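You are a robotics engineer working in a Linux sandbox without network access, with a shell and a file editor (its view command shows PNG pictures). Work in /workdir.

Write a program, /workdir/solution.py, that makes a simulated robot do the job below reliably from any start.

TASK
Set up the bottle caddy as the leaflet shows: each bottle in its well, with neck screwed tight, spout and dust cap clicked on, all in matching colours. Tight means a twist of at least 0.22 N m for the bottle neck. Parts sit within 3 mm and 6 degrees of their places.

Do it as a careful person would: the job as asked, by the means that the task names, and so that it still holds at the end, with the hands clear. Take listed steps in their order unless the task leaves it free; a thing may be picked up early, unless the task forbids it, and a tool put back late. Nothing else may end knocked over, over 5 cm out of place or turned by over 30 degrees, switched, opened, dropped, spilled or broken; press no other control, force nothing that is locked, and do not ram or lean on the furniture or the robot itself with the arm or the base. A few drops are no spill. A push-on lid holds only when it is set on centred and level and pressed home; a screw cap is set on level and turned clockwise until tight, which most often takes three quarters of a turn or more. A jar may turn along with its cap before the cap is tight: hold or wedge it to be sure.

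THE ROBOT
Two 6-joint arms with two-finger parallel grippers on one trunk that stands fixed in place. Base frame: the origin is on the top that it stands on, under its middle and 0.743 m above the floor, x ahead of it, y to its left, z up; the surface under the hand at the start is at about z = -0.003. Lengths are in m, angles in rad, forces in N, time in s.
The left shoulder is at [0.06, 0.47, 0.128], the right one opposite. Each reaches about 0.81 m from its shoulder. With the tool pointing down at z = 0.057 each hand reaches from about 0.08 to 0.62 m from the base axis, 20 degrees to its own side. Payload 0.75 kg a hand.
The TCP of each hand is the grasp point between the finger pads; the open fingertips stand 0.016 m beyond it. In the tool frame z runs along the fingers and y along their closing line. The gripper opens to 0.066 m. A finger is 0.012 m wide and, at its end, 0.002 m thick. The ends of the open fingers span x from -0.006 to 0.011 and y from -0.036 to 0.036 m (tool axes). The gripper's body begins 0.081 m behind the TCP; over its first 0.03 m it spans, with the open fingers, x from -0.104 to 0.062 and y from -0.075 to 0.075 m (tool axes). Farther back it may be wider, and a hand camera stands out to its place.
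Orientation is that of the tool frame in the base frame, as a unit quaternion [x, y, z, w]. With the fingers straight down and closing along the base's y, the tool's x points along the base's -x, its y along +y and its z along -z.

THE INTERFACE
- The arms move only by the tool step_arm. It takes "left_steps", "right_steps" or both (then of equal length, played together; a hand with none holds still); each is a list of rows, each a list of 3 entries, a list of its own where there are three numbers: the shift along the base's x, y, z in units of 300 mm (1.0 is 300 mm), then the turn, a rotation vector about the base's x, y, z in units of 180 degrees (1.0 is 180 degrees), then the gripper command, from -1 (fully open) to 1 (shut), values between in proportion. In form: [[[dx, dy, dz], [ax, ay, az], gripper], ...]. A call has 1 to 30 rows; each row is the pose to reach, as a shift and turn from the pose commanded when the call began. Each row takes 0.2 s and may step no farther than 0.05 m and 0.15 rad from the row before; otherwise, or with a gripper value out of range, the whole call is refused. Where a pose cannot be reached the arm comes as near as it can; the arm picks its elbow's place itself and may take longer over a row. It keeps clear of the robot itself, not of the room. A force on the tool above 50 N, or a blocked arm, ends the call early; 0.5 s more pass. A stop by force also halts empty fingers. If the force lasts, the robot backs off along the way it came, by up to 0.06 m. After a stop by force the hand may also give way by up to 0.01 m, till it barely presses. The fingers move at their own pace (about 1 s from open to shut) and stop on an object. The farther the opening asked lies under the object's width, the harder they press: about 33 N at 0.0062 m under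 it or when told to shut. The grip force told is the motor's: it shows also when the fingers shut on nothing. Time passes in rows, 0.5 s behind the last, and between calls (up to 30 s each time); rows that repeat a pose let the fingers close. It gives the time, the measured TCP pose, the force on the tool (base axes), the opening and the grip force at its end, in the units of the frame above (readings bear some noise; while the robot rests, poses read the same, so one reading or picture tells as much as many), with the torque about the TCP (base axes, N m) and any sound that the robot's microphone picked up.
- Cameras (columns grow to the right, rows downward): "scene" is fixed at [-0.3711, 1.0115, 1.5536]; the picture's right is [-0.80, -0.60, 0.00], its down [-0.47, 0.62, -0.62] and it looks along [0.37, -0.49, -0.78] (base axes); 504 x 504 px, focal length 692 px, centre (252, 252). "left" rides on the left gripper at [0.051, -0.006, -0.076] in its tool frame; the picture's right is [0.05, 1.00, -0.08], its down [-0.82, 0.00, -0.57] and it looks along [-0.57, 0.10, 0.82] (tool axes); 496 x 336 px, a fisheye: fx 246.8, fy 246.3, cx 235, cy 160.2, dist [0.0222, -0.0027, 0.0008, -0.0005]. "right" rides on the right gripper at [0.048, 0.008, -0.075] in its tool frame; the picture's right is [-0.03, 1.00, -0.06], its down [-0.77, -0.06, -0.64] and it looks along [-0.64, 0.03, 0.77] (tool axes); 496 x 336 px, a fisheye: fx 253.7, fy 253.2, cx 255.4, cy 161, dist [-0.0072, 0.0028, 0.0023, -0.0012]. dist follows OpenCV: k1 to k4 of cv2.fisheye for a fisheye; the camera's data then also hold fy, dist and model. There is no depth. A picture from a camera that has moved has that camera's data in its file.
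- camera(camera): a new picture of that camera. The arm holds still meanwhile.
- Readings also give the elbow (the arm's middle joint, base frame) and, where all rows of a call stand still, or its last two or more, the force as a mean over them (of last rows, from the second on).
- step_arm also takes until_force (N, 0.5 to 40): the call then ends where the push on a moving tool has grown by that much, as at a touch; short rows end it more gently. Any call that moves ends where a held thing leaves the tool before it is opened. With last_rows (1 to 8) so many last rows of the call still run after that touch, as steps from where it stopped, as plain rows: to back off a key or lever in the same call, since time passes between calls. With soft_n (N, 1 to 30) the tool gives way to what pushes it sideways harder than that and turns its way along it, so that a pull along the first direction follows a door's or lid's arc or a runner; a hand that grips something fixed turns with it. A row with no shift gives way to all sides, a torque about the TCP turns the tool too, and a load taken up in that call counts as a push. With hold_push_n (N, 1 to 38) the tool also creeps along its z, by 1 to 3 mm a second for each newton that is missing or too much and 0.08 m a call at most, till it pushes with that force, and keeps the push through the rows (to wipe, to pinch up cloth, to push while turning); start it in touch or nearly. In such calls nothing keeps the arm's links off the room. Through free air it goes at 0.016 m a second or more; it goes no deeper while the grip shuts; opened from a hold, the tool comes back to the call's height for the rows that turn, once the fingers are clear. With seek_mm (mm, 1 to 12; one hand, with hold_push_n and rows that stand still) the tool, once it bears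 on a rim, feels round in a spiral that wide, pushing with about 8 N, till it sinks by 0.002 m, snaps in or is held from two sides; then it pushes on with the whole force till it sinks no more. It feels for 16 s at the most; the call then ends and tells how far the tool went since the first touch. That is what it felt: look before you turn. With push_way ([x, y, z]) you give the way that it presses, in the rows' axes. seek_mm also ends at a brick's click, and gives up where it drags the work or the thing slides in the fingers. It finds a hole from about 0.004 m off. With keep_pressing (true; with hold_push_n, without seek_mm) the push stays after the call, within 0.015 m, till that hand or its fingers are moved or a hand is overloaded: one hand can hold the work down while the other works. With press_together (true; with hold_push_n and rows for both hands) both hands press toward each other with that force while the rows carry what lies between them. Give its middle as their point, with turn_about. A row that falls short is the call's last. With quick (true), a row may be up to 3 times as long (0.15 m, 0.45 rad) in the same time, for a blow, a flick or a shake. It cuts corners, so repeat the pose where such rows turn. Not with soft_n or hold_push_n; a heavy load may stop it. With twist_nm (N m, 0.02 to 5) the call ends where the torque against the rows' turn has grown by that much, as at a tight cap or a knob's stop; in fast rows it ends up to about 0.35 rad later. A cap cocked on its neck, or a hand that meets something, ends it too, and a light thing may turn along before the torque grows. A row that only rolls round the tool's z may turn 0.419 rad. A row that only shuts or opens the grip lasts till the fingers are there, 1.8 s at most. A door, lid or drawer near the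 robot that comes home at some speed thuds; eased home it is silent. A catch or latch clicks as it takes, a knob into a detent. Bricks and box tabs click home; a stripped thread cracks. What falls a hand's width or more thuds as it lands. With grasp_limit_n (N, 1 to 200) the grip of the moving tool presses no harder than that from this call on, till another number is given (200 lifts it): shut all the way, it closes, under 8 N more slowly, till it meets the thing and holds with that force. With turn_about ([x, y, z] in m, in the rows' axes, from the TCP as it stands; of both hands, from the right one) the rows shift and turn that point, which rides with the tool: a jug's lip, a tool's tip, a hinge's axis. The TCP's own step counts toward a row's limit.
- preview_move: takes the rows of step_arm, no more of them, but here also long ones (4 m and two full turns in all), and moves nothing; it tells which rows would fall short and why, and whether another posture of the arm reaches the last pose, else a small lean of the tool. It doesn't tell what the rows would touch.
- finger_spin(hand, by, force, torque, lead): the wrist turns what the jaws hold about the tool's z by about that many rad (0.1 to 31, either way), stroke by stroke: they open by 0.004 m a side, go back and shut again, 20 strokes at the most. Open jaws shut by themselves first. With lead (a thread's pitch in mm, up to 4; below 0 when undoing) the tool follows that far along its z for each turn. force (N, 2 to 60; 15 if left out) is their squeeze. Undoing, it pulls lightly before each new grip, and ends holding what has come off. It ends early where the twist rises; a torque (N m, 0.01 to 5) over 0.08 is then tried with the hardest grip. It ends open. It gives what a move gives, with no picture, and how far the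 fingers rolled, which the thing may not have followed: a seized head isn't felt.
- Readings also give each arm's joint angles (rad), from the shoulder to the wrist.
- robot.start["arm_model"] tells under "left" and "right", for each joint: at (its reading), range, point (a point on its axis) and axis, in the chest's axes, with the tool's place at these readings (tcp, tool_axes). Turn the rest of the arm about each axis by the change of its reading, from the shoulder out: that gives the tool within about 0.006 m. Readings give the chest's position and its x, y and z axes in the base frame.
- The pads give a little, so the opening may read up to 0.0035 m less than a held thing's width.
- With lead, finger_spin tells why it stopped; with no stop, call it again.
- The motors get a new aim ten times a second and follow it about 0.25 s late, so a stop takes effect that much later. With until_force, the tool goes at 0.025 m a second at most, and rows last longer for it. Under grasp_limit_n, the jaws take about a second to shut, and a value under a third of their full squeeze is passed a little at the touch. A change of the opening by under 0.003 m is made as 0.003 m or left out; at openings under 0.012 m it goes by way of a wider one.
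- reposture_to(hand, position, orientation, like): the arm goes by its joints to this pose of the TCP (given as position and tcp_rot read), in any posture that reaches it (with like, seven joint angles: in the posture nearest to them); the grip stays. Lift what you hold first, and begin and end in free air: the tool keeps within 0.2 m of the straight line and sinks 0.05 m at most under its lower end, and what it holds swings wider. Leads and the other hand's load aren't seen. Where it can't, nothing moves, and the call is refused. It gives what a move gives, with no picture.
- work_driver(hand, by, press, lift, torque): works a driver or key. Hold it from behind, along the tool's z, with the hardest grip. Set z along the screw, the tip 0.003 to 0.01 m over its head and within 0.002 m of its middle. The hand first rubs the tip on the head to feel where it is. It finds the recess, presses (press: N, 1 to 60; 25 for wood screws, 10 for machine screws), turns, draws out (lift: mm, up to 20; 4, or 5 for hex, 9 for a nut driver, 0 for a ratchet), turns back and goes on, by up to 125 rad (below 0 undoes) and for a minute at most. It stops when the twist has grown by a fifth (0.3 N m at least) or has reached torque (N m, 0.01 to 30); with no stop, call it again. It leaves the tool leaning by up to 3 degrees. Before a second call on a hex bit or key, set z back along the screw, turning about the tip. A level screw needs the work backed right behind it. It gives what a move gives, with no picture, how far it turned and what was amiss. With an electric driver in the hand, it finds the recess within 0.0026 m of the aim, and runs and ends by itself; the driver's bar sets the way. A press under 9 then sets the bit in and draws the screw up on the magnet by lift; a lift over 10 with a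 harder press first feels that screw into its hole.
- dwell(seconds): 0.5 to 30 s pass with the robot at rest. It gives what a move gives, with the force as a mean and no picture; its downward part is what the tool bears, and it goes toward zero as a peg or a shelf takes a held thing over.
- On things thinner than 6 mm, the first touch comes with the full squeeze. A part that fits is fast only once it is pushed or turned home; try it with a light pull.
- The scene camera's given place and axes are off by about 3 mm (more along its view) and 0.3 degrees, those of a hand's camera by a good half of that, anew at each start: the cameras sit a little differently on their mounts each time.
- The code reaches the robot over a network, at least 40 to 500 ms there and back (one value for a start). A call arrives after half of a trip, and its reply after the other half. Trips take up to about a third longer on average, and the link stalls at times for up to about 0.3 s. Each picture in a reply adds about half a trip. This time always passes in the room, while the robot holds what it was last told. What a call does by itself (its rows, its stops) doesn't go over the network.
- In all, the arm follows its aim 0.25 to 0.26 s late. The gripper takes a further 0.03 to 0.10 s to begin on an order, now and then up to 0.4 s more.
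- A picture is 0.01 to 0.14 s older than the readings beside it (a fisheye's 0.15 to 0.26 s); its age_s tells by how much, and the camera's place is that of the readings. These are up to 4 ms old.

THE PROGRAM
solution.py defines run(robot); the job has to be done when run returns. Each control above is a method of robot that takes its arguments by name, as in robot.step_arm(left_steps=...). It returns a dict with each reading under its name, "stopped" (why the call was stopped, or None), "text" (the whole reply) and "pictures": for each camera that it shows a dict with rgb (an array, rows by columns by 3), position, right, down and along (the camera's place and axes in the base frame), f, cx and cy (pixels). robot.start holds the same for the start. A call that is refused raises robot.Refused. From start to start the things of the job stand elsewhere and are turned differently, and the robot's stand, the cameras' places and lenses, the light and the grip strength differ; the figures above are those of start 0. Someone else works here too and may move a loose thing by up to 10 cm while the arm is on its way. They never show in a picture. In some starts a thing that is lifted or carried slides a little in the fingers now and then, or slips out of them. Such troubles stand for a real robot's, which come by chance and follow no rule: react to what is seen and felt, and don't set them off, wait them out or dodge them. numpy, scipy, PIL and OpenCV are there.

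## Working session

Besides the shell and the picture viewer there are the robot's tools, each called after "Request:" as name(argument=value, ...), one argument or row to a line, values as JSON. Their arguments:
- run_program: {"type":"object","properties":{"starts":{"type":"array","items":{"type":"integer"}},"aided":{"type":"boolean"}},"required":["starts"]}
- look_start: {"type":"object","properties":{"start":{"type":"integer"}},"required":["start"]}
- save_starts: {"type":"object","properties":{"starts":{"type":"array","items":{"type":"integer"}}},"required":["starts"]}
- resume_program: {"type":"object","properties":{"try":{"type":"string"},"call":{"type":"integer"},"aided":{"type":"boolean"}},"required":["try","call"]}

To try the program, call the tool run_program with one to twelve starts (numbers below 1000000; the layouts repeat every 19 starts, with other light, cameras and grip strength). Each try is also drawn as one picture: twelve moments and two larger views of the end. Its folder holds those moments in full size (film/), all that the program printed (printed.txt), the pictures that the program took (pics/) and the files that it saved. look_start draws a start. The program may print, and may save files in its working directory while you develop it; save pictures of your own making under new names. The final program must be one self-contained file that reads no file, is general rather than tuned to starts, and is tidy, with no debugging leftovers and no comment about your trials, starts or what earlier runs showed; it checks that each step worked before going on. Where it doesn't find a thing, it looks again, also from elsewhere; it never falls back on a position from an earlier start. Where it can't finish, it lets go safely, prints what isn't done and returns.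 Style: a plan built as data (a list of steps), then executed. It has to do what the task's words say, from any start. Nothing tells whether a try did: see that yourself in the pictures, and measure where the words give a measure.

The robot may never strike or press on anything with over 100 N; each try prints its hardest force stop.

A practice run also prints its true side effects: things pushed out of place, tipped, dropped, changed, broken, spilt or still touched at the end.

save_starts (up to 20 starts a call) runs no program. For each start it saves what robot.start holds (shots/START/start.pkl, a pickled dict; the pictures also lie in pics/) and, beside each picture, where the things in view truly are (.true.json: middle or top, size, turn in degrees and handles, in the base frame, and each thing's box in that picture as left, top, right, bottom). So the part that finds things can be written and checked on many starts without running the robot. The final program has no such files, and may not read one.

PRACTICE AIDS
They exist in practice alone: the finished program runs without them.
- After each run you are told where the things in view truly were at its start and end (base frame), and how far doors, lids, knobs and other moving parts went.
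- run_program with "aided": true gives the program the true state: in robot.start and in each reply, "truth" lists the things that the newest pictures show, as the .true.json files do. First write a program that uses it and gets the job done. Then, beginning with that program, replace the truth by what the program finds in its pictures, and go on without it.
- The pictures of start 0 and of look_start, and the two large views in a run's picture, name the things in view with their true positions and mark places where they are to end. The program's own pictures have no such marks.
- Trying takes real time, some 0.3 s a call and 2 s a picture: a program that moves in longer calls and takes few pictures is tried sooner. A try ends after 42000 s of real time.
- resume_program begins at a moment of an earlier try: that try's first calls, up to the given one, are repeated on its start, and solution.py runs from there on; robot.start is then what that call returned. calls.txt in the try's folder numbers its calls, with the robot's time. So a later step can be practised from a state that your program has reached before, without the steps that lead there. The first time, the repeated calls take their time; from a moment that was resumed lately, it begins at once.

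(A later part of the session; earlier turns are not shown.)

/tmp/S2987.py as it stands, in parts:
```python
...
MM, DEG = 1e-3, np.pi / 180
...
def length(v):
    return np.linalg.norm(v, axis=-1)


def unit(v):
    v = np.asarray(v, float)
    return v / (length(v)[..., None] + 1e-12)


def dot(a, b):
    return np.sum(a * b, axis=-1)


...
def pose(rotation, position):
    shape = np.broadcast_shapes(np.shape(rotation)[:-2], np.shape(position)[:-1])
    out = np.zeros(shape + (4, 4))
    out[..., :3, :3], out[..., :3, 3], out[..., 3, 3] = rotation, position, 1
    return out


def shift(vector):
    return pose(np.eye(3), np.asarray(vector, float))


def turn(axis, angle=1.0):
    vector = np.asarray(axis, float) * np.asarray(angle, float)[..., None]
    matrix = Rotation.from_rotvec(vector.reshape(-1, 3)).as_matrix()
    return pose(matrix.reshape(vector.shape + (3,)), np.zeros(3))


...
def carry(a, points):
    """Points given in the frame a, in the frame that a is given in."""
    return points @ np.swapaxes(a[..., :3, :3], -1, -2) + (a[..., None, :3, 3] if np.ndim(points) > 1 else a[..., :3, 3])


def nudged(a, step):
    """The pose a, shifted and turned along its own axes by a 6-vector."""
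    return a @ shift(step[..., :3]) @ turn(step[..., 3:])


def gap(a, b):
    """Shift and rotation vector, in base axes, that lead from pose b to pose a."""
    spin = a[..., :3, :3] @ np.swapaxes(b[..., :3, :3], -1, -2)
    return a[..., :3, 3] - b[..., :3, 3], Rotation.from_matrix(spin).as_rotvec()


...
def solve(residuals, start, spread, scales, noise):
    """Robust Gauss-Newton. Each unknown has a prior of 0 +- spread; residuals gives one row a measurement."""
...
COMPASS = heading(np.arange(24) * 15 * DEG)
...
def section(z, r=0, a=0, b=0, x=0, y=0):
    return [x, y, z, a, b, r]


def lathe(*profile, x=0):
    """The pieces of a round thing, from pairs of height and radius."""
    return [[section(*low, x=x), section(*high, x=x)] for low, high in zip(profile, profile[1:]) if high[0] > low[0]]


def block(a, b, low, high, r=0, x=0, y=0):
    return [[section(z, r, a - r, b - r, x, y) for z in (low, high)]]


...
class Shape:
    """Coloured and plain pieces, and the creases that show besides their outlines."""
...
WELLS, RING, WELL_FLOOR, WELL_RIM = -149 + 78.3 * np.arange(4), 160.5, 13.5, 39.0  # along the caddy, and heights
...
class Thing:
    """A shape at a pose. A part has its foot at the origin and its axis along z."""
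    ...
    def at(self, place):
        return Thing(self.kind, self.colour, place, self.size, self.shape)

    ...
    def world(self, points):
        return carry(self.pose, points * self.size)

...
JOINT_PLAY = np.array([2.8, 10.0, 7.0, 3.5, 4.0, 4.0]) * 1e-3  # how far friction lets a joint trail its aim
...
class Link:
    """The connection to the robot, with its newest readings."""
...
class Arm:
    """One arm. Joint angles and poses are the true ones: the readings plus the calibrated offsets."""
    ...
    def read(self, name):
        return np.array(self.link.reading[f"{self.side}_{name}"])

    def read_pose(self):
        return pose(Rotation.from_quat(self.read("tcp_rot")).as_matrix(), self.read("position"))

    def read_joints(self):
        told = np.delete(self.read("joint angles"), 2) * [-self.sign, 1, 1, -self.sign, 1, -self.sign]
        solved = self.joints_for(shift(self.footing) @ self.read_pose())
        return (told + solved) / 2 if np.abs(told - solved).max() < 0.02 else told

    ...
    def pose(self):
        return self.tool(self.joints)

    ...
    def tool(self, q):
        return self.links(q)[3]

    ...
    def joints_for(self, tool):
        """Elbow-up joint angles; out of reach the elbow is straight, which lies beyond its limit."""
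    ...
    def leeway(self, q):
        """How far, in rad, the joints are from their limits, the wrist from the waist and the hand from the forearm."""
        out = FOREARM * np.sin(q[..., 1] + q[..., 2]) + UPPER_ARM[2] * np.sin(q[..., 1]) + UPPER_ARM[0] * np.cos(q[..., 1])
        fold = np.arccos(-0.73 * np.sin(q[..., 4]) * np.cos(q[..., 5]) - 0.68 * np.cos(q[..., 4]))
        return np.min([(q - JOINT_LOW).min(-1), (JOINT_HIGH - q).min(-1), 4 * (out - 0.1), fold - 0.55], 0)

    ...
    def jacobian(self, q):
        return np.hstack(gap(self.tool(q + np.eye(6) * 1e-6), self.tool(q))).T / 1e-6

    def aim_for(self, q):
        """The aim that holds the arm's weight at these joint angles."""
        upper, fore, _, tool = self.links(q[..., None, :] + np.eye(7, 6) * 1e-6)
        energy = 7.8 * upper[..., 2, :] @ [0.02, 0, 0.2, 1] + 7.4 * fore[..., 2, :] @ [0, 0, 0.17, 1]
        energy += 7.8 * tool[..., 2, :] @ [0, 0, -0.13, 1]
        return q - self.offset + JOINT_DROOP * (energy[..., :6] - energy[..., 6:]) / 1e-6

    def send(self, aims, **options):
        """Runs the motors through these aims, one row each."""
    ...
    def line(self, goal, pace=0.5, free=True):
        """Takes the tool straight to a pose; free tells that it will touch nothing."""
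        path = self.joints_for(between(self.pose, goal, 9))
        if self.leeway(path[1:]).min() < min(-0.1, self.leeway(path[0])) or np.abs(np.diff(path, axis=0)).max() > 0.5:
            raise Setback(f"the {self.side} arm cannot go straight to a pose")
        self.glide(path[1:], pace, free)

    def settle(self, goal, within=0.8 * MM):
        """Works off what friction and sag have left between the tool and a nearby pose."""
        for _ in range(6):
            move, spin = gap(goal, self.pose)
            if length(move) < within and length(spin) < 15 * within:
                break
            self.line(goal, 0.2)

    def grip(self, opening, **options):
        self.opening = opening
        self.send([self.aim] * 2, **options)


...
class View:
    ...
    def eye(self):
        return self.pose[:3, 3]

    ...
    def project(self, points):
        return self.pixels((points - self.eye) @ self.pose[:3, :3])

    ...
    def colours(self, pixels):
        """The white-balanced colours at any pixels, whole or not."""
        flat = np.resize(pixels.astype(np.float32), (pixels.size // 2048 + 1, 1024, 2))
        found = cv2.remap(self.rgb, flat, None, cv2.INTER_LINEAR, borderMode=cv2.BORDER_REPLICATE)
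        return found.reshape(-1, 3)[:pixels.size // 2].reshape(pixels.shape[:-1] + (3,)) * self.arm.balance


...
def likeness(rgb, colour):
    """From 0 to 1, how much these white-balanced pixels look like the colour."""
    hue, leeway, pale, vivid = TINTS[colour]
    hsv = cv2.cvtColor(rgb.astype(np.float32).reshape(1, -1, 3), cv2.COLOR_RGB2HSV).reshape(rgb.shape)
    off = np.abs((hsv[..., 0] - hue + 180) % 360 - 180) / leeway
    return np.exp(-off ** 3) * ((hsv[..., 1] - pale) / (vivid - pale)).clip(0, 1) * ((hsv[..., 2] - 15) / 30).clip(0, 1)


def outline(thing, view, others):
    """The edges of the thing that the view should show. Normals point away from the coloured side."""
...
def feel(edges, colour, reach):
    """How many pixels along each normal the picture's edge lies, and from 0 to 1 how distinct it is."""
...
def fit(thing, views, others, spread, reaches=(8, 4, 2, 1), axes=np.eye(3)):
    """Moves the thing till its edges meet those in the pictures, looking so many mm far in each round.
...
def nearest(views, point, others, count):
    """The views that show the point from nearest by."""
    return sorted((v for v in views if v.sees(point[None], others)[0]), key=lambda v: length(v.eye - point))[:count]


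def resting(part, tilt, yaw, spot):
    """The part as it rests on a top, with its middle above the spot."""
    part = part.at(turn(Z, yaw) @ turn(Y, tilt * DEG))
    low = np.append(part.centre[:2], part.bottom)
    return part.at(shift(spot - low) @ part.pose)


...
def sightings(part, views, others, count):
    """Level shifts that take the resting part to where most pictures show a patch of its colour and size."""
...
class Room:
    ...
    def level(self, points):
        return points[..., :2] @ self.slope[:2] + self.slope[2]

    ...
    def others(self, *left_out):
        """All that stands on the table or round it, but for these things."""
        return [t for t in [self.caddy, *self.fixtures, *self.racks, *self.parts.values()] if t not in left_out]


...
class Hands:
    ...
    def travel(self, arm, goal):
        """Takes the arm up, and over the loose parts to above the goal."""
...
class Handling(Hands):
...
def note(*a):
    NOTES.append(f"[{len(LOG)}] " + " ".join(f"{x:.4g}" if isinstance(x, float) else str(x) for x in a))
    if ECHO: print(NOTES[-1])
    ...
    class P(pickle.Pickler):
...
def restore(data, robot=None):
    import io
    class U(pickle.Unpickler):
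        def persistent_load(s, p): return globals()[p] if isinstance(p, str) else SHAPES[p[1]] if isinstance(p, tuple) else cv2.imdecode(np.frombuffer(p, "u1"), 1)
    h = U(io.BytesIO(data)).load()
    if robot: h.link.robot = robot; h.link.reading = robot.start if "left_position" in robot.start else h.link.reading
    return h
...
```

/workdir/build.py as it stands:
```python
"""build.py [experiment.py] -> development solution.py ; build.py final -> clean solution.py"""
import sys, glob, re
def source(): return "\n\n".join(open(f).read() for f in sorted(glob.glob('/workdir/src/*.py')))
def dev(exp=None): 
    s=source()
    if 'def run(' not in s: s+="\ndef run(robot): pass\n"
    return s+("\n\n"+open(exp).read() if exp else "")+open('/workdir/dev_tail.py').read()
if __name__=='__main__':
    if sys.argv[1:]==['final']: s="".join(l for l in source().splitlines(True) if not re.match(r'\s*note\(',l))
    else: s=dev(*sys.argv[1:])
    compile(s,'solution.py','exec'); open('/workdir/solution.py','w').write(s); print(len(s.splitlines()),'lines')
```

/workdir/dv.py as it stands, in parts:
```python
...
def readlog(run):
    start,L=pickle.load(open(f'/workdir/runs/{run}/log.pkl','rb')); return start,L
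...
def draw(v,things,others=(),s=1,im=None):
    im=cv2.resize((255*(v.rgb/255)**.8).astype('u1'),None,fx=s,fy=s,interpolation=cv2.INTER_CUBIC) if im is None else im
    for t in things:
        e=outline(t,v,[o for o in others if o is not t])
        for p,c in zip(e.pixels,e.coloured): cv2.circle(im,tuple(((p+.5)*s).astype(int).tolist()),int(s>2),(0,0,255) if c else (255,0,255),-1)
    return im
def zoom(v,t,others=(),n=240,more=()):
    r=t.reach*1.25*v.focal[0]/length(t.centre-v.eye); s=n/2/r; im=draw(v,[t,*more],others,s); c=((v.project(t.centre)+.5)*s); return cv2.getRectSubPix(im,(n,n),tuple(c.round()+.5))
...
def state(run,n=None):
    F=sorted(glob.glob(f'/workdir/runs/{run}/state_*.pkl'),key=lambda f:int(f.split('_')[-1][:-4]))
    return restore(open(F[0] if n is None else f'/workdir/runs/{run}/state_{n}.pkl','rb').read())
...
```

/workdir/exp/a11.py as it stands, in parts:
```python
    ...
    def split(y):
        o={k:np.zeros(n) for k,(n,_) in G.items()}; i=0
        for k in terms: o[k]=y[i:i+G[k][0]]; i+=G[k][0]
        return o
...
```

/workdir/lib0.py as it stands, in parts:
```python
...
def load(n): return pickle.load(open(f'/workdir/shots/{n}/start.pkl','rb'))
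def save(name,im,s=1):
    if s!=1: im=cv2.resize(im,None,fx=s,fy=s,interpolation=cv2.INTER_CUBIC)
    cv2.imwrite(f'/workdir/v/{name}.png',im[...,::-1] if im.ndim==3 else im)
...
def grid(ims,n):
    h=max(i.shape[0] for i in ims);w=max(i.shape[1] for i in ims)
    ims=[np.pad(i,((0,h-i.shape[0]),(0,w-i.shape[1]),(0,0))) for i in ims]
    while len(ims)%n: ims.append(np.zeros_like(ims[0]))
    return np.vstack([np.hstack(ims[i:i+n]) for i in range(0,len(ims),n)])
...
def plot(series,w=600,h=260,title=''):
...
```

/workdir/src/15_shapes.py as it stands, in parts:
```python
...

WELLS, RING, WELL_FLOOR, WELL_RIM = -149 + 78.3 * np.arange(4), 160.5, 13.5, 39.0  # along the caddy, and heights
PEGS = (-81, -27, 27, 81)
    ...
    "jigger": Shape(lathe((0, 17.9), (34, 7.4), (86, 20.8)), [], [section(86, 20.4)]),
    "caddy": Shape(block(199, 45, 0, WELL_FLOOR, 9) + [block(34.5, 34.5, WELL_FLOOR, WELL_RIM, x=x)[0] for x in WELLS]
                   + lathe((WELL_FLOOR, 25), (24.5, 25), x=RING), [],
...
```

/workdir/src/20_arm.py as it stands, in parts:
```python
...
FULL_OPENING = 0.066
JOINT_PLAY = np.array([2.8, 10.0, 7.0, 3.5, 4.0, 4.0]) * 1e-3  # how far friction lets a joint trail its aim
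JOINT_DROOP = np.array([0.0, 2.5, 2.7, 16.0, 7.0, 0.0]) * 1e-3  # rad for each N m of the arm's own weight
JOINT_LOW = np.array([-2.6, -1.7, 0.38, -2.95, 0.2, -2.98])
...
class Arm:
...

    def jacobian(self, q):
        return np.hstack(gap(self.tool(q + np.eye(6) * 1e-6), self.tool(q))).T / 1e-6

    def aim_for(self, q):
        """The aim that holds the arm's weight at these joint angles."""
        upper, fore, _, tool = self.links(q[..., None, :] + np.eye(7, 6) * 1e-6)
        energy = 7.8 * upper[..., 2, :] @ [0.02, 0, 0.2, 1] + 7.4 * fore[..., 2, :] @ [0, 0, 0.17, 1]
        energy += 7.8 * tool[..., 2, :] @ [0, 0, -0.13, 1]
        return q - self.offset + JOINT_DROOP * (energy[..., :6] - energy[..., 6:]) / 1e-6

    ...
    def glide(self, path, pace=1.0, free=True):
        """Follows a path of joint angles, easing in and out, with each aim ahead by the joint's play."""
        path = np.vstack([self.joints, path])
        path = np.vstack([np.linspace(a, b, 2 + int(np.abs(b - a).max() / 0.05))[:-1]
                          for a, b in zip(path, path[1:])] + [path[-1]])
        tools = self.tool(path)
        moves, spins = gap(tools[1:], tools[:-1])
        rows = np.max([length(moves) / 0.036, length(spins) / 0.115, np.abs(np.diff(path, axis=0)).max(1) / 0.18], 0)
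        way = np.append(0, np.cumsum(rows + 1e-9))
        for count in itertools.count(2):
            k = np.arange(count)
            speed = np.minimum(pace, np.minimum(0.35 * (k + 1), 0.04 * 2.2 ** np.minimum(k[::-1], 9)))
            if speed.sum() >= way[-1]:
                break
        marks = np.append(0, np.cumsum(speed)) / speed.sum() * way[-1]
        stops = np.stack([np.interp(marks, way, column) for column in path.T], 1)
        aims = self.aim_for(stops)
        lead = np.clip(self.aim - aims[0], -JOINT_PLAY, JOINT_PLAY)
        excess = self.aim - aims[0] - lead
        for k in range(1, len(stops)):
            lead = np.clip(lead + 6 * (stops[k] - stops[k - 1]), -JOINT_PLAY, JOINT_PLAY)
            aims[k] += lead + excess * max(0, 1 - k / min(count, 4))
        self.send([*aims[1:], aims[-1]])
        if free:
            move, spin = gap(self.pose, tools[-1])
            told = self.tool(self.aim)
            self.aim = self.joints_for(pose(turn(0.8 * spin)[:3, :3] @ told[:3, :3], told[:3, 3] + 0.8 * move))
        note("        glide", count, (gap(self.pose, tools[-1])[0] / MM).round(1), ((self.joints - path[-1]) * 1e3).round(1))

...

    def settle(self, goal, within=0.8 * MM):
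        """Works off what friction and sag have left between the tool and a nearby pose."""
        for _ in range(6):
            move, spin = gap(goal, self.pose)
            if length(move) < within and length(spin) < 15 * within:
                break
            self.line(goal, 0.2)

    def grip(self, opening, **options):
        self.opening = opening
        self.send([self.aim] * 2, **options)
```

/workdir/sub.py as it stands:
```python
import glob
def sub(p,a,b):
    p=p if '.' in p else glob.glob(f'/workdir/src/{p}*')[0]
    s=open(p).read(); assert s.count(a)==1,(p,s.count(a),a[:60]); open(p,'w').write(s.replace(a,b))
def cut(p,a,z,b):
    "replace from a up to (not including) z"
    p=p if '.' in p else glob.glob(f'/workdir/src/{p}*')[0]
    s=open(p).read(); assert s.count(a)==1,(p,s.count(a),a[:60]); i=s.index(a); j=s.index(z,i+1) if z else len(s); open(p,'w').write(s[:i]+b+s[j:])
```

Request:
resume_program(
  try="008_start0",
  call=67,
)

```text
start 0: the program ran to its end; ended at 222 s after 96 calls; force stops 0; side effects: none; picture: runs/010_start0/film.png
truly, at the start (base frame, m): lime bottle middle [0.436, 0.065, 0.051], turned 85.0 degrees; orange bottle middle [0.33, 0.37, 0.051], turned -161.0 degrees; hibiscus bottle middle [0.445, 0.364, 0.051], turned -136.0 degrees; agave bottle middle [0.391, 0.244, 0.051], turned -57.0 degrees; copper jigger middle [0.186, -0.244, 0.04], turned 82.0 degrees; bottle neck middle [0.235, -0.508, 0.02], turned 48.0 degrees; pour spout middle [0.509, -0.292, 0.009], turned -11.0 degrees; dust cap middle [0.348, 0.467, 0.004], turned 94.0 degrees; bottle neck middle [0.222, -0.303, 0.02], turned -142.0 degrees; pour spout middle [0.395, -0.142, 0.009], turned 1.0 degrees; dust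 cap middle [0.16, 0.051, 0.004], turned -116.0 degrees; bottle neck middle [0.423, -0.019, 0.02], turned 168.0 degrees; pour spout middle [0.301, -0.305, 0.009], turned -14.0 degrees; dust cap middle [0.508, 0.472, 0.004], turned 119.0 degrees; bottle neck middle [0.172, -0.09, 0.02], turned -154.0 degrees; dust cap middle [0.406, 0.486, 0.004], turned -166.0 degrees
truly, at the end (base frame, m): lime bottle middle [0.436, 0.065, 0.051], turned 85.0 degrees; orange bottle middle [0.33, 0.37, 0.051], turned -161.0 degrees; hibiscus bottle middle [0.445, 0.364, 0.051], turned -136.0 degrees; agave bottle middle [0.391, 0.244, 0.051], turned -57.0 degrees; copper jigger middle [0.186, -0.244, 0.04], turned 82.0 degrees; bottle neck middle [0.235, -0.508, 0.02], turned 48.0 degrees; pour spout middle [0.509, -0.292, 0.009], turned -11.0 degrees; dust cap middle [0.348, 0.467, 0.004], turned 94.0 degrees; bottle neck middle [0.222, -0.303, 0.02], turned -142.0 degrees; pour spout middle [0.395, -0.142, 0.009], turned 1.0 degrees; dust cap middle [0.16, 0.051, 0.004], turned -116.0 degrees; bottle neck middle [0.423, -0.019, 0.02], turned 168.0 degrees; pour spout middle [0.301, -0.305, 0.009], turned -14.0 degrees; dust cap middle [0.508, 0.472, 0.004], turned 119.0 degrees; bottle neck middle [0.172, -0.09, 0.02], turned -154.0 degrees; pour spout middle [0.439, -0.491, 0.009], turned -19.0 degrees
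```

```bash
cd /workdir && cat > /tmp/t.py <<'E'
from dv import *
D=pickle.load(open('runs/010_start0/D.pkl','rb')); h=state('008_start0'); a=h.arms[0]; a0=D[0][1]
sel=lambda t,k:np.array([d[k] for d in D if d[0]==t])
A,Q=(sel('sweep',1)-a0)*1e3,(sel('sweep',2)-a0)*1e3; J=a.jacobian(a0); T=np.c_[sel('sweep',3),sel('sweep',4)]@J
ims=[plot([(A[:,j],Q[:,j])],420,230,f'q{j}') for j in range(6)]+[plot([((A-Q)[:,j],-T[:,j])],420,230,f'tau{j} k={np.polyfit((A-Q)[:,j]/1e3,-T[:,j],1)[0]:.0f}') for j in range(6)]
save('t',grid(ims,3))
print(a0); print(((sel('creep',1)-sel('creep',2))*1e3).round(1))
for t,s in (('side',1),('gauss',0)):
    E=sel(t,2)-sel(t,1)+s*JOINT_PLAY; print(t,(E.mean(0)*1e3).round(1),(E.std(0)*1e3).round(2),((E@J.T).std(0)*1e3).round(2))
E
./py /tmp/t.py
```

```text
[-1.1419  0.1606  1.6486  0.3184  0.9729 -0.8102]
[[ 6.4 12.3  2.6  2.9  0.3  2.4]
 [ 5.7 11.9  2.3  2.2  0.2  2.5]
 [ 5.6 11.8  2.7  2.3  0.   2.4]
 [ 5.6 11.8  2.7  2.3  0.   2.4]
 [ 5.6 11.8  2.7  2.3  0.   2.4]]
side [0.3 2.5 3.3 1.3 2.1 7.9] [2.03 2.58 2.67 2.24 2.47 3.52] [0.64 0.88 0.8  2.58 2.   2.01]
gauss [ 0.6  5.   2.5 -0.3  2.8  5.1] [1.06 1.62 1.51 2.91 1.78 4.08] [0.39 0.61 0.94 3.1  1.56 3.07]
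```

View /workdir/v/t.png

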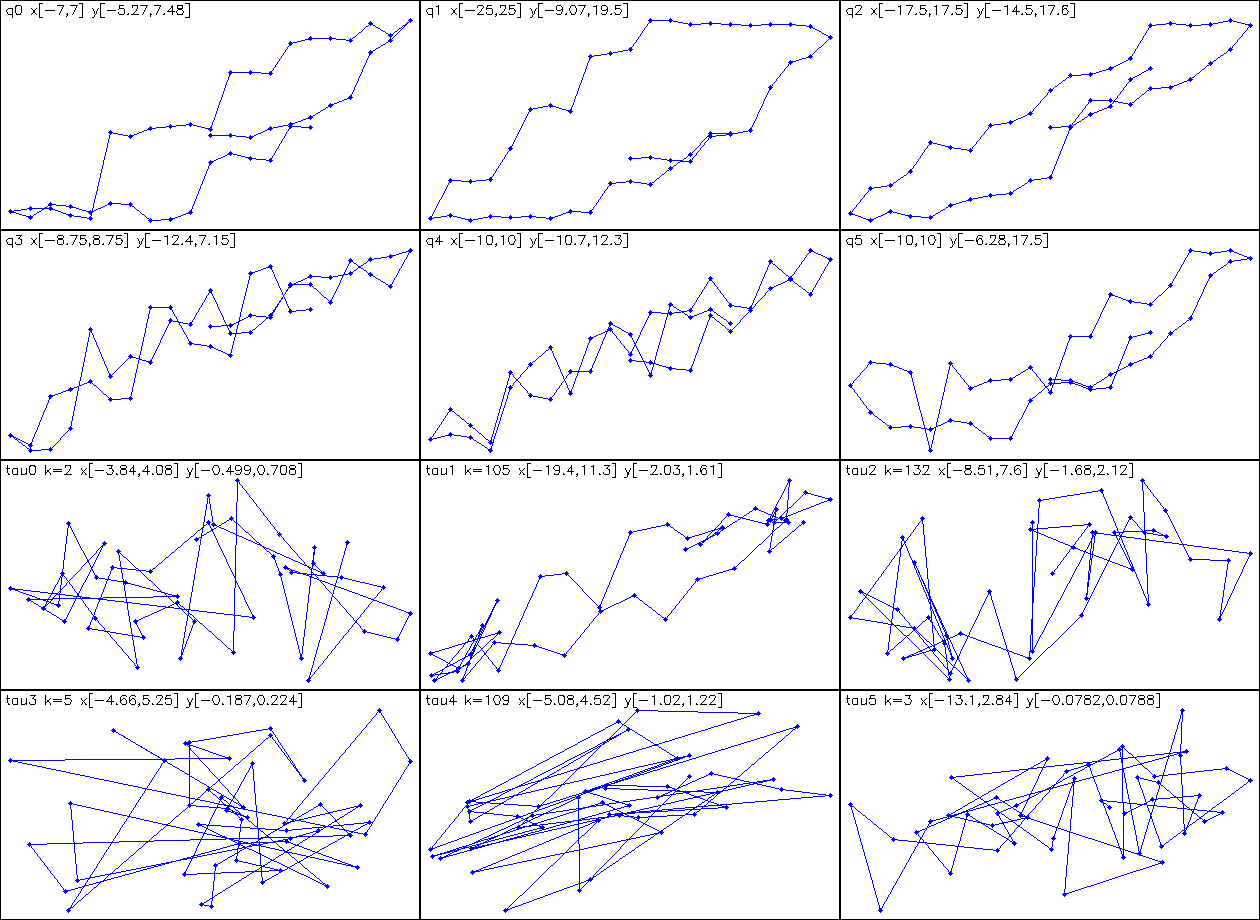

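```bash
cd /workdir && cat > /tmp/t.py <<'E'
from dv import *
D=pickle.load(open('runs/010_start0/D.pkl','rb')); h=state('008_start0'); a=h.arms[0]; a0=D[0][1]
sel=lambda t,k:np.array([d[k] for d in D if d[0]==t])
A,Q=(sel('sweep',1)-a0)*1e3,(sel('sweep',2)-a0)*1e3; J=a.jacobian(a0); T=-np.c_[sel('sweep',3),sel('sweep',4)]@J; n=np.arange(len(A))
K=np.array([200,200,200,60,200,20])
ims=[plot([(n,A[:,j]),(n,Q[:,j]),(n,T[:,j]/K[j]*1e3)],420,230,f'q{j}') for j in range(6)]+[plot([(n,A@J[j]),(n,Q@J[j])],420,200,f'cart{j}') for j in range(6)]
save('t',grid(ims,3))
s,L=readlog('010_start0'); print(L[20][2]['text'][-500:]); print(np.diff([l[2]['clock'] for l in L[4:30]]).round(1))
E
./py /tmp/t.py
```

```text
: [0.1068, 0.3679, 0.413]
right_position: [0.3639, -0.4037, 0.2802]
right_tcp_rot: [0.012, 0.999, -0.032, 0.021]
right_force: [2.4, 0.6, 2.0]
right_moment: [0.02, 0.24, 0.03]
right_gripper_width: 0.0659
right_grasp_force: 0.1
right_joint angles: [0.26, -0.164, 0.0, 1.583, -0.072, 1.7, 0.272]
right_elbow: [0.0688, -0.4669, 0.4341]
left joints allow a turn about the tool's z of: [3.84, -2.269]
chest position: [0.0001, -0.0001, 0.1282]
chest axes: [[1.0, 0.0, 0.0], [0.0, 1.0, 0.0], [0.0, 0.0, 1.0]]
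[0.9 1.  0.9 1.  0.9 1.  1.  0.9 1.  0.9 1.  1.  0.9 1.  0.9 1.  1.  0.9 1.  0.9 1.  1.  0.9 1.  0.9]
```

View /workdir/v/t.png

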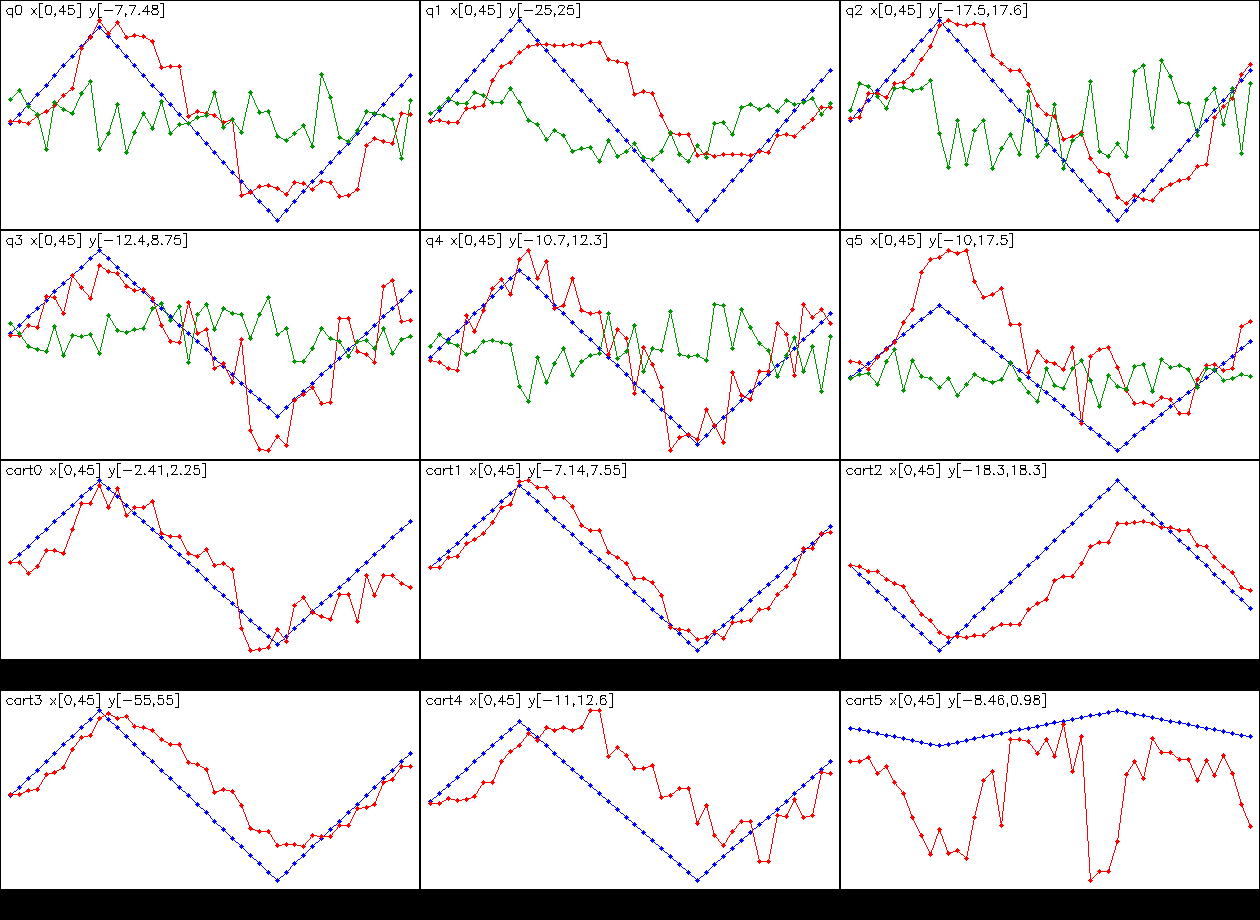

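```bash
cd /workdir && cat > exp/a13.py <<'E'
from dv import *
def moves(run,side):
    start,L=readlog(run); link=Link(types.SimpleNamespace(start=start)); a=Arm(link,side); T=a.read_pose(); out=[]; 
    for n,k,o,t in L:
        if isinstance(o,str): continue
        if n=='step_arm' and side+'_steps' in k:
            if o['stopped'] or k[side+'_steps'][-1][2]>.9: break
            Ts=[pose(turn(w,np.pi)[:3,:3]@T[:3,:3],T[:3,3]+np.array(m)*.3) for m,w,g in k[side+'_steps']]; T=Ts[-1]; link.reading=o
            out.append((a.joints_for(np.array(Ts)),a.read_joints(),len(Ts)<25))
    return a,out
if __name__=='__main__':
  for run in sys.argv[1:]:
    for side in ('left','right'):
        a,M=moves(run,side); lead=np.zeros(6); prev=M[0][0][0]; A=[];y=[]
        for aims,q,ok in M:
            for x in aims: lead=np.clip(lead+x-prev,-JOINT_PLAY*.8,JOINT_PLAY*.8); prev=x
            if ok: A.append(np.c_[np.diag(lead/JOINT_PLAY/.8),np.diag(a.aim_for(q)-q)*1e3,np.linalg.inv(a.jacobian(q))@np.block([[np.eye(3),np.zeros((3,3))],[np.zeros((3,3)),a.tool(q)[:3,:3]]])]); y.append((aims[-1]-q)*1e3)
        A=np.vstack(A); y=np.concatenate(y); x=np.linalg.solve(A.T@A+1e-3*np.eye(18),A.T@y)
        print(run[-2:],side[0],len(y)//6,'play',x[:6].round(1),'droop',x[7:11].round(1),'off',x[12:].round(0),'res',(y-A@x).reshape(-1,6).std(0).round(1))
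E
./py exp/a13.py 008_start0 008_start4 008_start10 008_start11
```

```text
t0 l 22 play [ 3.3 12.1  5.9  2.2  2.4  3.2] droop [1.1 0.7 1.2 1.3] off [-0. -1. -6.  7. 14. -1.] res [1.9 3.2 3.2 2.2 2.4 3. ]
t0 r 18 play [ 3.8 11.8  8.3  2.5  2.8  4.5] droop [1.2 0.7 0.6 1.1] off [ 1.  1. -5. 12. 11.  1.] res [1.6 2.5 3.1 2.1 3.  2.5]
t4 l 22 play [ 3.1 11.6  4.5  2.   3.4  3.1] droop [1.  0.7 1.4 1.4] off [  1.  -1. -10. -21.   9.   0.] res [2.  2.3 3.  1.4 2.7 2.5]
t4 r 24 play [ 3.1 11.2  4.9  2.9  3.1  4.1] droop [1.  0.7 1.2 3.1] off [-0.  1. -4.  7. 10. -0.] res [1.3 2.5 3.4 2.2 3.3 2.8]
10 l 25 play [2.4 9.  6.4 1.8 3.7 2.4] droop [1.1 0.8 1.3 2.5] off [ -0.   0.  -8. -16.  12.  -1.] res [2.  3.6 3.3 1.9 2.7 2.8]
10 r 18 play [ 2.3 10.6  6.5  2.2  3.9  3.3] droop [0.9 1.  1.  2.4] off [-1. -0. -5.  0. 15. -0.] res [1.7 2.1 3.3 2.1 2.8 2. ]
11 l 30 play [ 2.2 10.   7.1  2.7  1.8  3. ] droop [1.1 0.7 1.2 2.7] off [  1.  -0.  -9. -17.  10.  -2.] res [2.2 3.  3.4 2.7 2.5 3.6]
11 r 18 play [ 1.8 10.   5.9  1.2  2.6  4. ] droop [1.  0.8 1.1 2.4] off [ 0. -0. -6. 12. 12. -1.] res [2.2 3.2 2.8 2.9 2.7 2.6]
```

```bash
cd /workdir && python3 - <<'E'
from sub import *
sub('20','[2.8, 10.0, 7.0, 3.5, 4.0, 4.0]','[2.7, 10.8, 6.0, 2.0, 2.4, 3.3]')
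sub('20','[0.0, 2.5, 2.7, 16.0, 7.0, 0.0]','[0.0, 2.6, 2.1, 17.0, 13.0, 0.0]')
sub('20','turn(0.8 * spin)[:3, :3] @ told[:3, :3], told[:3, 3] + 0.8 * move','turn(0.3 * spin)[:3, :3] @ told[:3, :3], told[:3, 3] + 0.4 * move')
sub('15','-149 + 78.3 * np.arange(4), 160.5, 13.5, 39.0','-153 + 80 * np.arange(4), 160.5, 18.5, 39.0')
cut('15','    "caddy": Shape(','    **{kind','''    "caddy": Shape([], block(199, 45, 0, 15, 9) + [[section(15, 9, 190, 36), section(WELL_FLOOR, 6, 190, 36)]]
                   + [block(33.6, 33.6, WELL_FLOOR, WELL_RIM, x=x)[0] for x in WELLS] + lathe((WELL_FLOOR, 23), (28, 23), x=RING),
                   [section(WELL_RIM, 0, 33.6, 33.6, x) for x in WELLS] + [section(28, r, x=RING) for r in (19, 23)], 6),
''')
E
cat > exp/cad.py <<'E'
from dv import *
S.ECHO=False
names='x0 x1 x2 x3 xr a b zt zb w h ro ri zr'.split()
def items():
    for n in range(10):
        arms,V,R=pickle.load(open(f'/tmp/r{n}.pkl','rb')); yield R,V
    for run in ('008_start10','008_start11'):
        h=state(run); yield h.room,h.overview
N=np.eye(len(names))*.3; b=np.zeros(len(N)); ims=[]
for R,V in items():
    O=R.others(R.caddy); V=[v for v in V if length(v.eye-R.caddy.centre)<.48]
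    for v in V: v.load=None
    q,s=fit(Thing('caddy','walnut',R.caddy.pose,R.caddy.size),V,O,[9,9,9,1,1,3,3],(5,3,2,1,1)); A=[];B=[];y=[];w=[]
    for v in V:
        e=outline(q,v,O)
        if len(e.points)<5: continue
        o,st=feel(e,q.colour,2.5); P=e.points/MM
        cx=np.r_[WELLS,RING]; k=abs(P[:,:1]-cx).argmin(1); pl=(P[:,2]<WELL_FLOOR+.1)&((abs(P[:,1])>36)|(abs(P[:,0])>189)); L=P-np.outer(cx[k]*~pl,X); isx=np.where(pl,abs(P[:,0])-154>abs(P[:,1]),abs(L[:,0])>abs(L[:,1])); rad=np.where(isx[:,None],X,Y)*np.sign(L); ring=(k==4)&~pl; well=~pl&~ring; rad[ring]=unit(L*[1,1,0])[ring]; inner=length(L[:,:2])<21
        d=lambda t,dp:dot(v.project(t.world(e.points+dp))-e.pixels,e.normals)*10
        dx,dr,dz=d(q,X*1e-4),d(q,rad*1e-4),d(q,Z*1e-4)
        A.append(np.stack([dx*(k==i)*~pl for i in range(5)]+[dr*pl*isx,dr*pl*~isx,dz*pl*(P[:,2]>7),0*dz*pl*(P[:,2]<7),dr*well,dz*well,dr*ring*~inner,dr*ring*inner,dz*ring],1))
        Bp=np.stack([d(q.at(nudged(q.pose,x*1e-4)),0) for x in np.eye(6)],1); B.append(np.c_[Bp,Bp[:,:3]*(v.arm.sign>0),d(q,e.points*1e-3)]); y.append(o); w.append(st/(1+(o/1.5)**2))
    A,B,y,w=[np.concatenate(x) for x in (A,B,y,w)]; M=np.c_[A,y]*w[:,None]; B=B*w[:,None]; M-=B@np.linalg.solve(B.T@B+1e-6*np.eye(10),B.T@M); N+=M[:,:-1].T@M[:,:-1]; b+=M[:,:-1].T@M[:,-1]
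    print(round(s,2),round(q.size/R.caddy.size,3),round((q.pose[2,3]-R.level(q.centre))/MM,1),end=' | '); ims.append(draw(nearest(V,q.world(X*.1),[],1)[0],[q],O,1.3))
print(dict(zip(names,np.linalg.solve(N,b).round(2).tolist()))); save('t',grid(ims[:4],2))
E
./py exp/cad.py
cat > exp/e7.py <<'E'
def experiment(robot):
    h = restore(open('/workdir/runs/008_start0/state_68.pkl', 'rb').read(), robot); arm = h.arms[0]; rng = np.random.default_rng(0); D = []
    for T in (shift([0.30, 0.06, 0.17]) @ turn(Z, -0.5) @ turn(Y, np.pi - 0.8), shift([0.30, 0.03, 0.15]) @ turn(Y, np.pi), shift([0.30, 0.15, 0.18]) @ turn(Z, -0.9) @ turn(Y, np.pi - 1.1)):
        h.travel(arm, arm.joints_for(T))
        for trial in range(18):
            G = shift(rng.normal(0, 1.5e-3, 3)) @ T; arm.line(shift(Z * 0.02) @ T); arm.line(G, 0.2); E = []
            for k in range(4):
                move = gap(G, arm.pose)[0]; E.append(move)
                if k == 3: break
                J = arm.jacobian(arm.joints)
                if trial % 2: step = np.linalg.solve(J, np.r_[0.7 * move, 0, 0, 0])
                else:
                    W = np.array([.3, .1, .3, 1, 1, 0]); A = J[:3] * W * np.array([1, 1, .3])[:, None]; step = 0.8 * W * (A.T @ np.linalg.solve(A @ A.T + 0.03 ** 2 * np.eye(3), move * [1, 1, .3]))
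                arm.send([arm.aim + step])
            D.append(E)
    D = np.reshape(D, (3, 9, 2, 4, 3)) / MM
    print(np.sqrt((D[..., :2] ** 2).sum(-1).mean(1)).round(1).tolist(), np.sqrt((D[..., 2] ** 2).mean(1)).round(1).tolist())
E
python3 build.py exp/e7.py
```

```text
0.73 0.994 2.0 | 0.79 0.992 2.6 | 0.66 0.997 2.4 | 0.75 0.996 2.8 | 0.72 0.997 3.4 | 0.77 0.999 1.0 | 0.75 0.996 2.1 | 0.8 0.993 3.0 | 0.78 0.992 2.9 | 0.73 0.994 2.8 | 0.71 0.994 3.1 | 0.78 0.994 1.6 | {'x0': -1.02, 'x1': -0.9, 'x2': -0.63, 'x3': -0.48, 'xr': -0.0, 'a': 0.8, 'b': 0.43, 'zt': -0.11, 'zb': 0.0, 'w': 0.31, 'h': 1.92, 'ro': 0.11, 'ri': 0.42, 'zr': -0.31}
1416 lines
```

Request:
resume_program(
  try="008_start0",
  call=67,
)

```text
start 0: the program ran to its end; ended at 331 s after 184 calls; force stops 0; side effects: none; picture: runs/011_start0/film.png
truly, at the start (base frame, m): lime bottle middle [0.436, 0.065, 0.051], turned 85.0 degrees; orange bottle middle [0.33, 0.37, 0.051], turned -161.0 degrees; hibiscus bottle middle [0.445, 0.364, 0.051], turned -136.0 degrees; agave bottle middle [0.391, 0.244, 0.051], turned -57.0 degrees; copper jigger middle [0.186, -0.244, 0.04], turned 82.0 degrees; bottle neck middle [0.235, -0.508, 0.02], turned 48.0 degrees; pour spout middle [0.509, -0.292, 0.009], turned -11.0 degrees; dust cap middle [0.348, 0.467, 0.004], turned 94.0 degrees; bottle neck middle [0.222, -0.303, 0.02], turned -142.0 degrees; pour spout middle [0.395, -0.142, 0.009], turned 1.0 degrees; dust cap middle [0.16, 0.051, 0.004], turned -116.0 degrees; bottle neck middle [0.423, -0.019, 0.02], turned 168.0 degrees; pour spout middle [0.301, -0.305, 0.009], turned -14.0 degrees; dust cap middle [0.508, 0.472, 0.004], turned 119.0 degrees; bottle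 neck middle [0.172, -0.09, 0.02], turned -154.0 degrees; dust cap middle [0.406, 0.486, 0.004], turned -166.0 degrees
truly, at the end (base frame, m): lime bottle middle [0.436, 0.065, 0.051], turned 85.0 degrees; orange bottle middle [0.33, 0.37, 0.051], turned -161.0 degrees; hibiscus bottle middle [0.445, 0.364, 0.051], turned -136.0 degrees; agave bottle middle [0.391, 0.244, 0.051], turned -57.0 degrees; copper jigger middle [0.186, -0.244, 0.04], turned 82.0 degrees; bottle neck middle [0.235, -0.508, 0.02], turned 48.0 degrees; pour spout middle [0.509, -0.292, 0.009], turned -11.0 degrees; dust cap middle [0.348, 0.467, 0.004], turned 94.0 degrees; bottle neck middle [0.222, -0.303, 0.02], turned -142.0 degrees; pour spout middle [0.395, -0.142, 0.009], turned 1.0 degrees; dust cap middle [0.16, 0.051, 0.004], turned -116.0 degrees; bottle neck middle [0.423, -0.019, 0.02], turned 168.0 degrees; pour spout middle [0.301, -0.305, 0.009], turned -14.0 degrees; dust cap middle [0.508, 0.472, 0.004], turned 119.0 degrees; bottle neck middle [0.172, -0.09, 0.02], turned -154.0 degrees; pour spout middle [0.439, -0.491, 0.009], turned -19.0 degrees
Traceback (most recent call last):
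  File "solution.py", line 1411, in run
    try: _run(Recorder(robot))
         ~~~~^^^^^^^^^^^^^^^^^
  File "solution.py", line 1347, in experiment
    G = shift(rng.normal(0, 1.5e-3, 3)) @ T; arm.line(shift(Z * 0.02) @ T); arm.line(G, 0.2); E = []
                                             ~~~~~~~~^^^^^^^^^^^^^^^^^^^^^
  File "solution.py", line 503, in line
    raise Setback(f"the {self.side} arm cannot go straight to a pose")
<run_path>.Setback: the left arm cannot go straight to a pose
```

```bash
cd /workdir && cat > /tmp/t.py <<'E'
from dv import *
h=state('008_start0'); arm=h.arms[0]; s,L=readlog('011_start0'); rng=np.random.default_rng(0); i=2; D=[]
for T in (shift([0.30, 0.06, 0.17]) @ turn(Z, -0.5) @ turn(Y, np.pi - 0.8), shift([0.30, 0.03, 0.15]) @ turn(Y, np.pi)):
    for trial in range(18):
        G=shift(rng.normal(0,1.5e-3,3))@T; i+=1; E=[]
        for k in range(4): h.link.reading=L[i][2]; i+=1; E.append(gap(G,arm.pose)[0])
        D.append(E)
    i+=1
D=np.reshape(D,(2,9,2,4,3))/MM
print(np.sqrt((D[..., :2] ** 2).sum(-1).mean(1)).round(1).tolist(), np.sqrt((D[..., 2] ** 2).mean(1)).round(1).tolist())
q=arm.joints_for(shift([0.30, 0.15, 0.18]) @ turn(Z, -0.9) @ turn(Y, np.pi - 1.1));print(q,arm.leeway(q))
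E
./py /tmp/t.py
```

```text
[[[0.7, 0.5, 0.7, 0.7], [0.8, 0.8, 0.8, 0.5]], [[0.4, 0.3, 0.5, 0.6], [0.6, 0.6, 0.5, 0.6]]] [[[1.1, 0.5, 0.7, 1.3], [1.2, 0.4, 0.7, 1.3]], [[1.8, 1.7, 1.4, 1.0], [1.5, 1.1, 1.2, 0.9]]]
[-0.9461 -0.2974  2.4261  2.698   0.0959 -2.7207] -0.10408940138996647
```

```bash
cd /workdir && python3 - <<'E'
from sub import *
sub('15','-153 + 80 * np.arange(4), 160.5, 18.5, 39.0','-153.3 + 79.75 * np.arange(4), 159.7, 19.0, 43.0')
cut('15','    "caddy": Shape(','    **{kind','''    "caddy": Shape([], block(198.8, 45.2, 2.3, 16.5, 9) + [[section(16.5, 9, 189.8, 36.2), section(WELL_FLOOR, 7.5, 189.8, 36.2)]]
                   + [block(33.7, 33.7, WELL_FLOOR, WELL_RIM, x=x)[0] for x in WELLS] + lathe((WELL_FLOOR, 23), (30, 23), x=RING),
                   [section(WELL_RIM, 0, 33.7, 33.7, x) for x in WELLS] + [section(30, r, x=RING) for r in (19.3, 23)], 6),
''')
cut('20','    def settle(','    def grip(','''    def settle(self, goal, tip=np.zeros(3)):
        """Goes to a nearby pose, then works off what is left at the tip with the joints that have least play."""
        self.line(goal, 0.3)
        for _ in range(4):
            miss = (carry(goal, tip) - carry(self.pose, tip)) * [1, 1, 0.45]
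            if length(miss) < 0.9 * MM:
                break
            ease = np.array([0.4, 0.2, 0.4, 1, 1, 0])
            rates = self.jacobian(self.joints, tip)[:3] * ease * [[1], [1], [0.45]]
            self.send([self.aim + 0.8 * ease * (rates.T @ np.linalg.solve(rates @ rates.T + 1e-3 * np.eye(3), miss))])
        note("        settle", _, ((carry(goal, tip) - carry(self.pose, tip)) / MM).round(1))

''')
cut('20','    def jacobian(','    def aim_for','''    def jacobian(self, q, tip):
        """How a point of the tool frame shifts and turns with each joint."""
        return np.hstack(gap(self.tool(q + np.eye(6) * 1e-6) @ shift(tip), self.tool(q) @ shift(tip))).T / 1e-6

''')
E
sed -i 's/abs(P\[:,1\])>36/abs(P[:,1])>36/' exp/cad.py; ./py exp/cad.py; grep -E "bottle" runs/008_start11/notes.txt | head -20 | cut -c1-150
```

```text
0.77 0.995 -0.9 | 0.83 0.992 -0.4 | 0.69 0.998 -0.6 | 0.8 0.997 -0.4 | 0.76 0.999 -0.4 | 0.81 0.999 -1.7 | 0.78 0.996 -0.7 | 0.86 0.994 -0.5 | 0.81 0.992 0.0 | 0.77 0.996 -0.8 | 0.76 0.994 -0.1 | 0.82 0.994 -1.3 | {'x0': -0.6, 'x1': -0.41, 'x2': -0.07, 'x3': 0.18, 'xr': 0.3, 'a': 0.83, 'b': 0.29, 'zt': 0.48, 'zb': 0.0, 'w': 0.12, 'h': 1.07, 'ro': 0.11, 'ri': 0.32, 'zr': -0.54}
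[68]        green bottle [ 0.5528 -0.2759  0.05  ] 7 0.1789
[68]        green bottle [0.3486 0.3171 0.0518] 7 0.6927
[68] found bottle green 0.6927 [0.3486 0.3171 0.0518] [-0.0016  0.0053  1.    ]
[68]        orange bottle [ 0.4129 -0.1518  0.0514] 7 0.09032
[68]        orange bottle [ 0.3483 -0.3136  0.0536] 7 0.2273
[68]        orange bottle [ 0.2992 -0.1163  0.0563] 7 0.06956
[68] found bottle orange 0.2273 [ 0.3483 -0.3136  0.0536] [0.0104 0.0176 0.9998]
[68]        red bottle [0.4325 0.146  0.0515] 7 0.7684
[68]        red bottle [ 0.0222 -0.1071  0.0467] 7 0.2504
[68]        red bottle [ 0.0043 -0.3241  0.0547] 4 0.003896
[68] found bottle red 0.7684 [0.4325 0.146  0.0515] [-0.0033  0.0035  1.    ]
[68]        yellow bottle [ 0.2716 -0.3282  0.0486] 7 0.2046
[68]        yellow bottle [ 0.2781 -0.0932  0.0454] 7 0.00968
[68]        yellow bottle [0.6312 0.3574 0.053 ] 7 0.7455
[68] found bottle yellow 0.7455 [0.6312 0.3574 0.053 ] [-0.0007 -0.0043  1.    ]
[68] STEP green bottle
[68]     choice green bottle [0.3, inf]
[71]     refit green bottle 1 0.83 [-0.2  0.5  2. ] [-0.4  0.3 -0. ] #0
[73]     refit green bottle 1 0.86 [ 0.4  0.  -0.5] [ 0.1 -0.2 -0.1] #1
[77]     refit green bottle 2 0.86 [-0.1  0.1 -0.3] [-0.  -0.   0.1] #2
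```

```bash
cd /workdir && cat > /tmp/t.py <<'E'
from dv import *
h=state('008_start11'); R=h.room; b=Thing('bottle','orange',shift([.308,.409,-.002])@turn(Z,73*DEG),R.caddy.size)
ims=[zoom(v,b,R.others(),220) for v in nearest(h.overview,b.centre,[],6)]
arms,V,R=pickle.load(open('/tmp/r2.pkl','rb')); b=R.parts['bottle','red']
for v in V: v.load=None
im2=[cv2.resize(draw(v,[b,*R.fixtures[:2]],[],2.1),(440,298),interpolation=cv2.INTER_AREA) for v in nearest(V,b.centre,[],3)]
save('t',np.vstack([grid(ims,6),grid(im2,3)]))
E
./py /tmp/t.py
```

```text
(no output)
```

View /workdir/v/t.png

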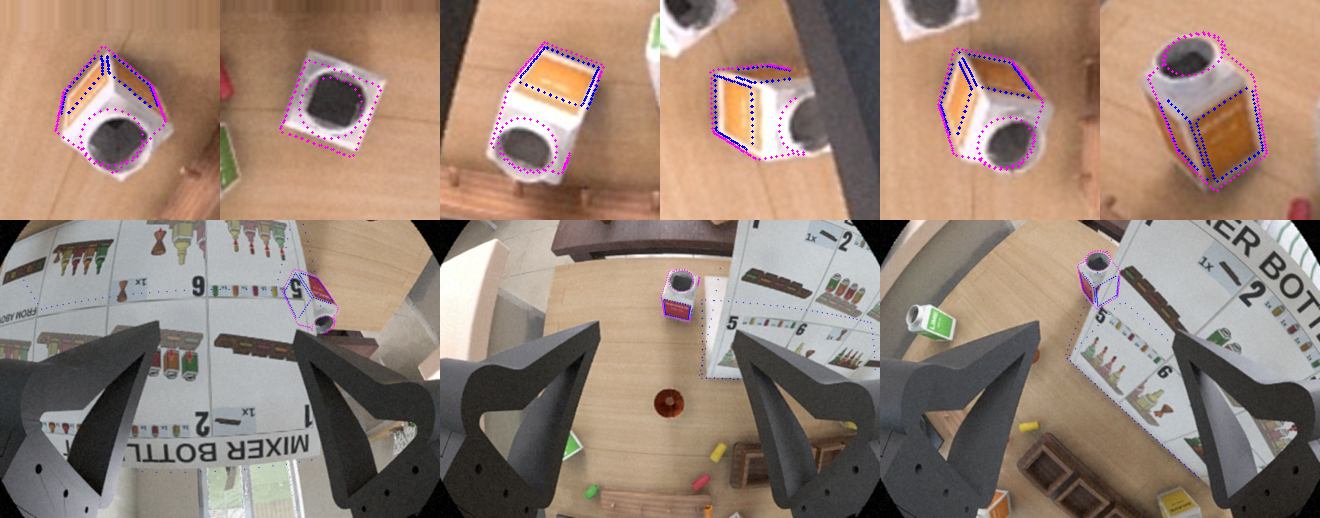

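```bash
cd /workdir && cat > /tmp/t.py <<'E'
from dv import *
h=state('008_start11'); R=h.room; b=Thing('bottle','orange',shift([.304,.411,-.002])@turn(Z,73*DEG),R.caddy.size); ims=[]
for v in nearest(h.overview,b.centre,[],8):
    e=outline(b,v,R.others()); 
    if e.coloured.sum()<5: continue
    c=v.colours((e.pixels-4*e.normals)[e.coloured]); t=v.colours(v.project(b.pose[:3,3]+COMPASS*.07)); hs=lambda c:cv2.cvtColor(np.median(c,0)[None,None].astype('f4'),cv2.COLOR_RGB2HSV).ravel().round(2)
    print(v.arm.side[0],v.arm.balance,np.median(c/v.arm.balance,0),hs(c),np.median(likeness(c,'orange')).round(2),hs(t),np.median(likeness(t,'orange')).round(2))
    ims.append(cv2.resize(np.dstack([likeness(cv2.GaussianBlur(v.rgb,(0,0),.8)*v.arm.balance,'orange')*255]*3).astype('u1'),(330,224)))
save('t',grid(ims[:4],4))
print([ (m).round(3) for m in sightings(resting(b,0,0,Z*-.002),h.overview,R.others(*R.parts.values()),8)])
E
./py /tmp/t.py
```

```text
l [0.957  1.0417 1.0062] [222.5 138.   77.5] [ 29.24   0.63 212.94] 0.48 [ 36.48   0.4  164.61] 0.14
l [0.957  1.0417 1.0062] [247.5 162.5  83.5] [ 33.47   0.65 236.87] 0.31 [ 32.34   0.4  199.07] 0.1
l [0.957  1.0417 1.0062] [241. 157.  76.] [ 33.88   0.67 230.65] 0.37 [ 34.28   0.33 176.57] 0.05
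l [0.957  1.0417 1.0062] [161. 111.  68.] [ 33.06   0.56 154.08] 0.6 [ 30.52   0.44 155.04] 0.08
l [0.957  1.0417 1.0062] [143.  81.  43.] [ 26.35   0.68 136.86] 0.67 [ 37.9    0.33 152.65] 0.11
l [0.957  1.0417 1.0062] [123.  63.  20.] [ 27.97   0.83 117.72] 0.93 [ 27.52   0.36 159.35] 0.1
l [0.957  1.0417 1.0062] [154.5  92.5  54. ] [ 26.96   0.63 147.86] 0.6 [ 31.77   0.43 174.66] 0.15
[array([ 0.421, -0.155,  0.   ]), array([ 0.35 , -0.313,  0.   ]), array([0.33 , 0.153, 0.   ]), array([ 0.306, -0.113,  0.   ]), array([0.306, 0.41 , 0.   ]), array([0.448, 0.263, 0.   ]), array([ 0.058, -0.319,  0.   ]), array([0.295, 0.057, 0.   ])]
```

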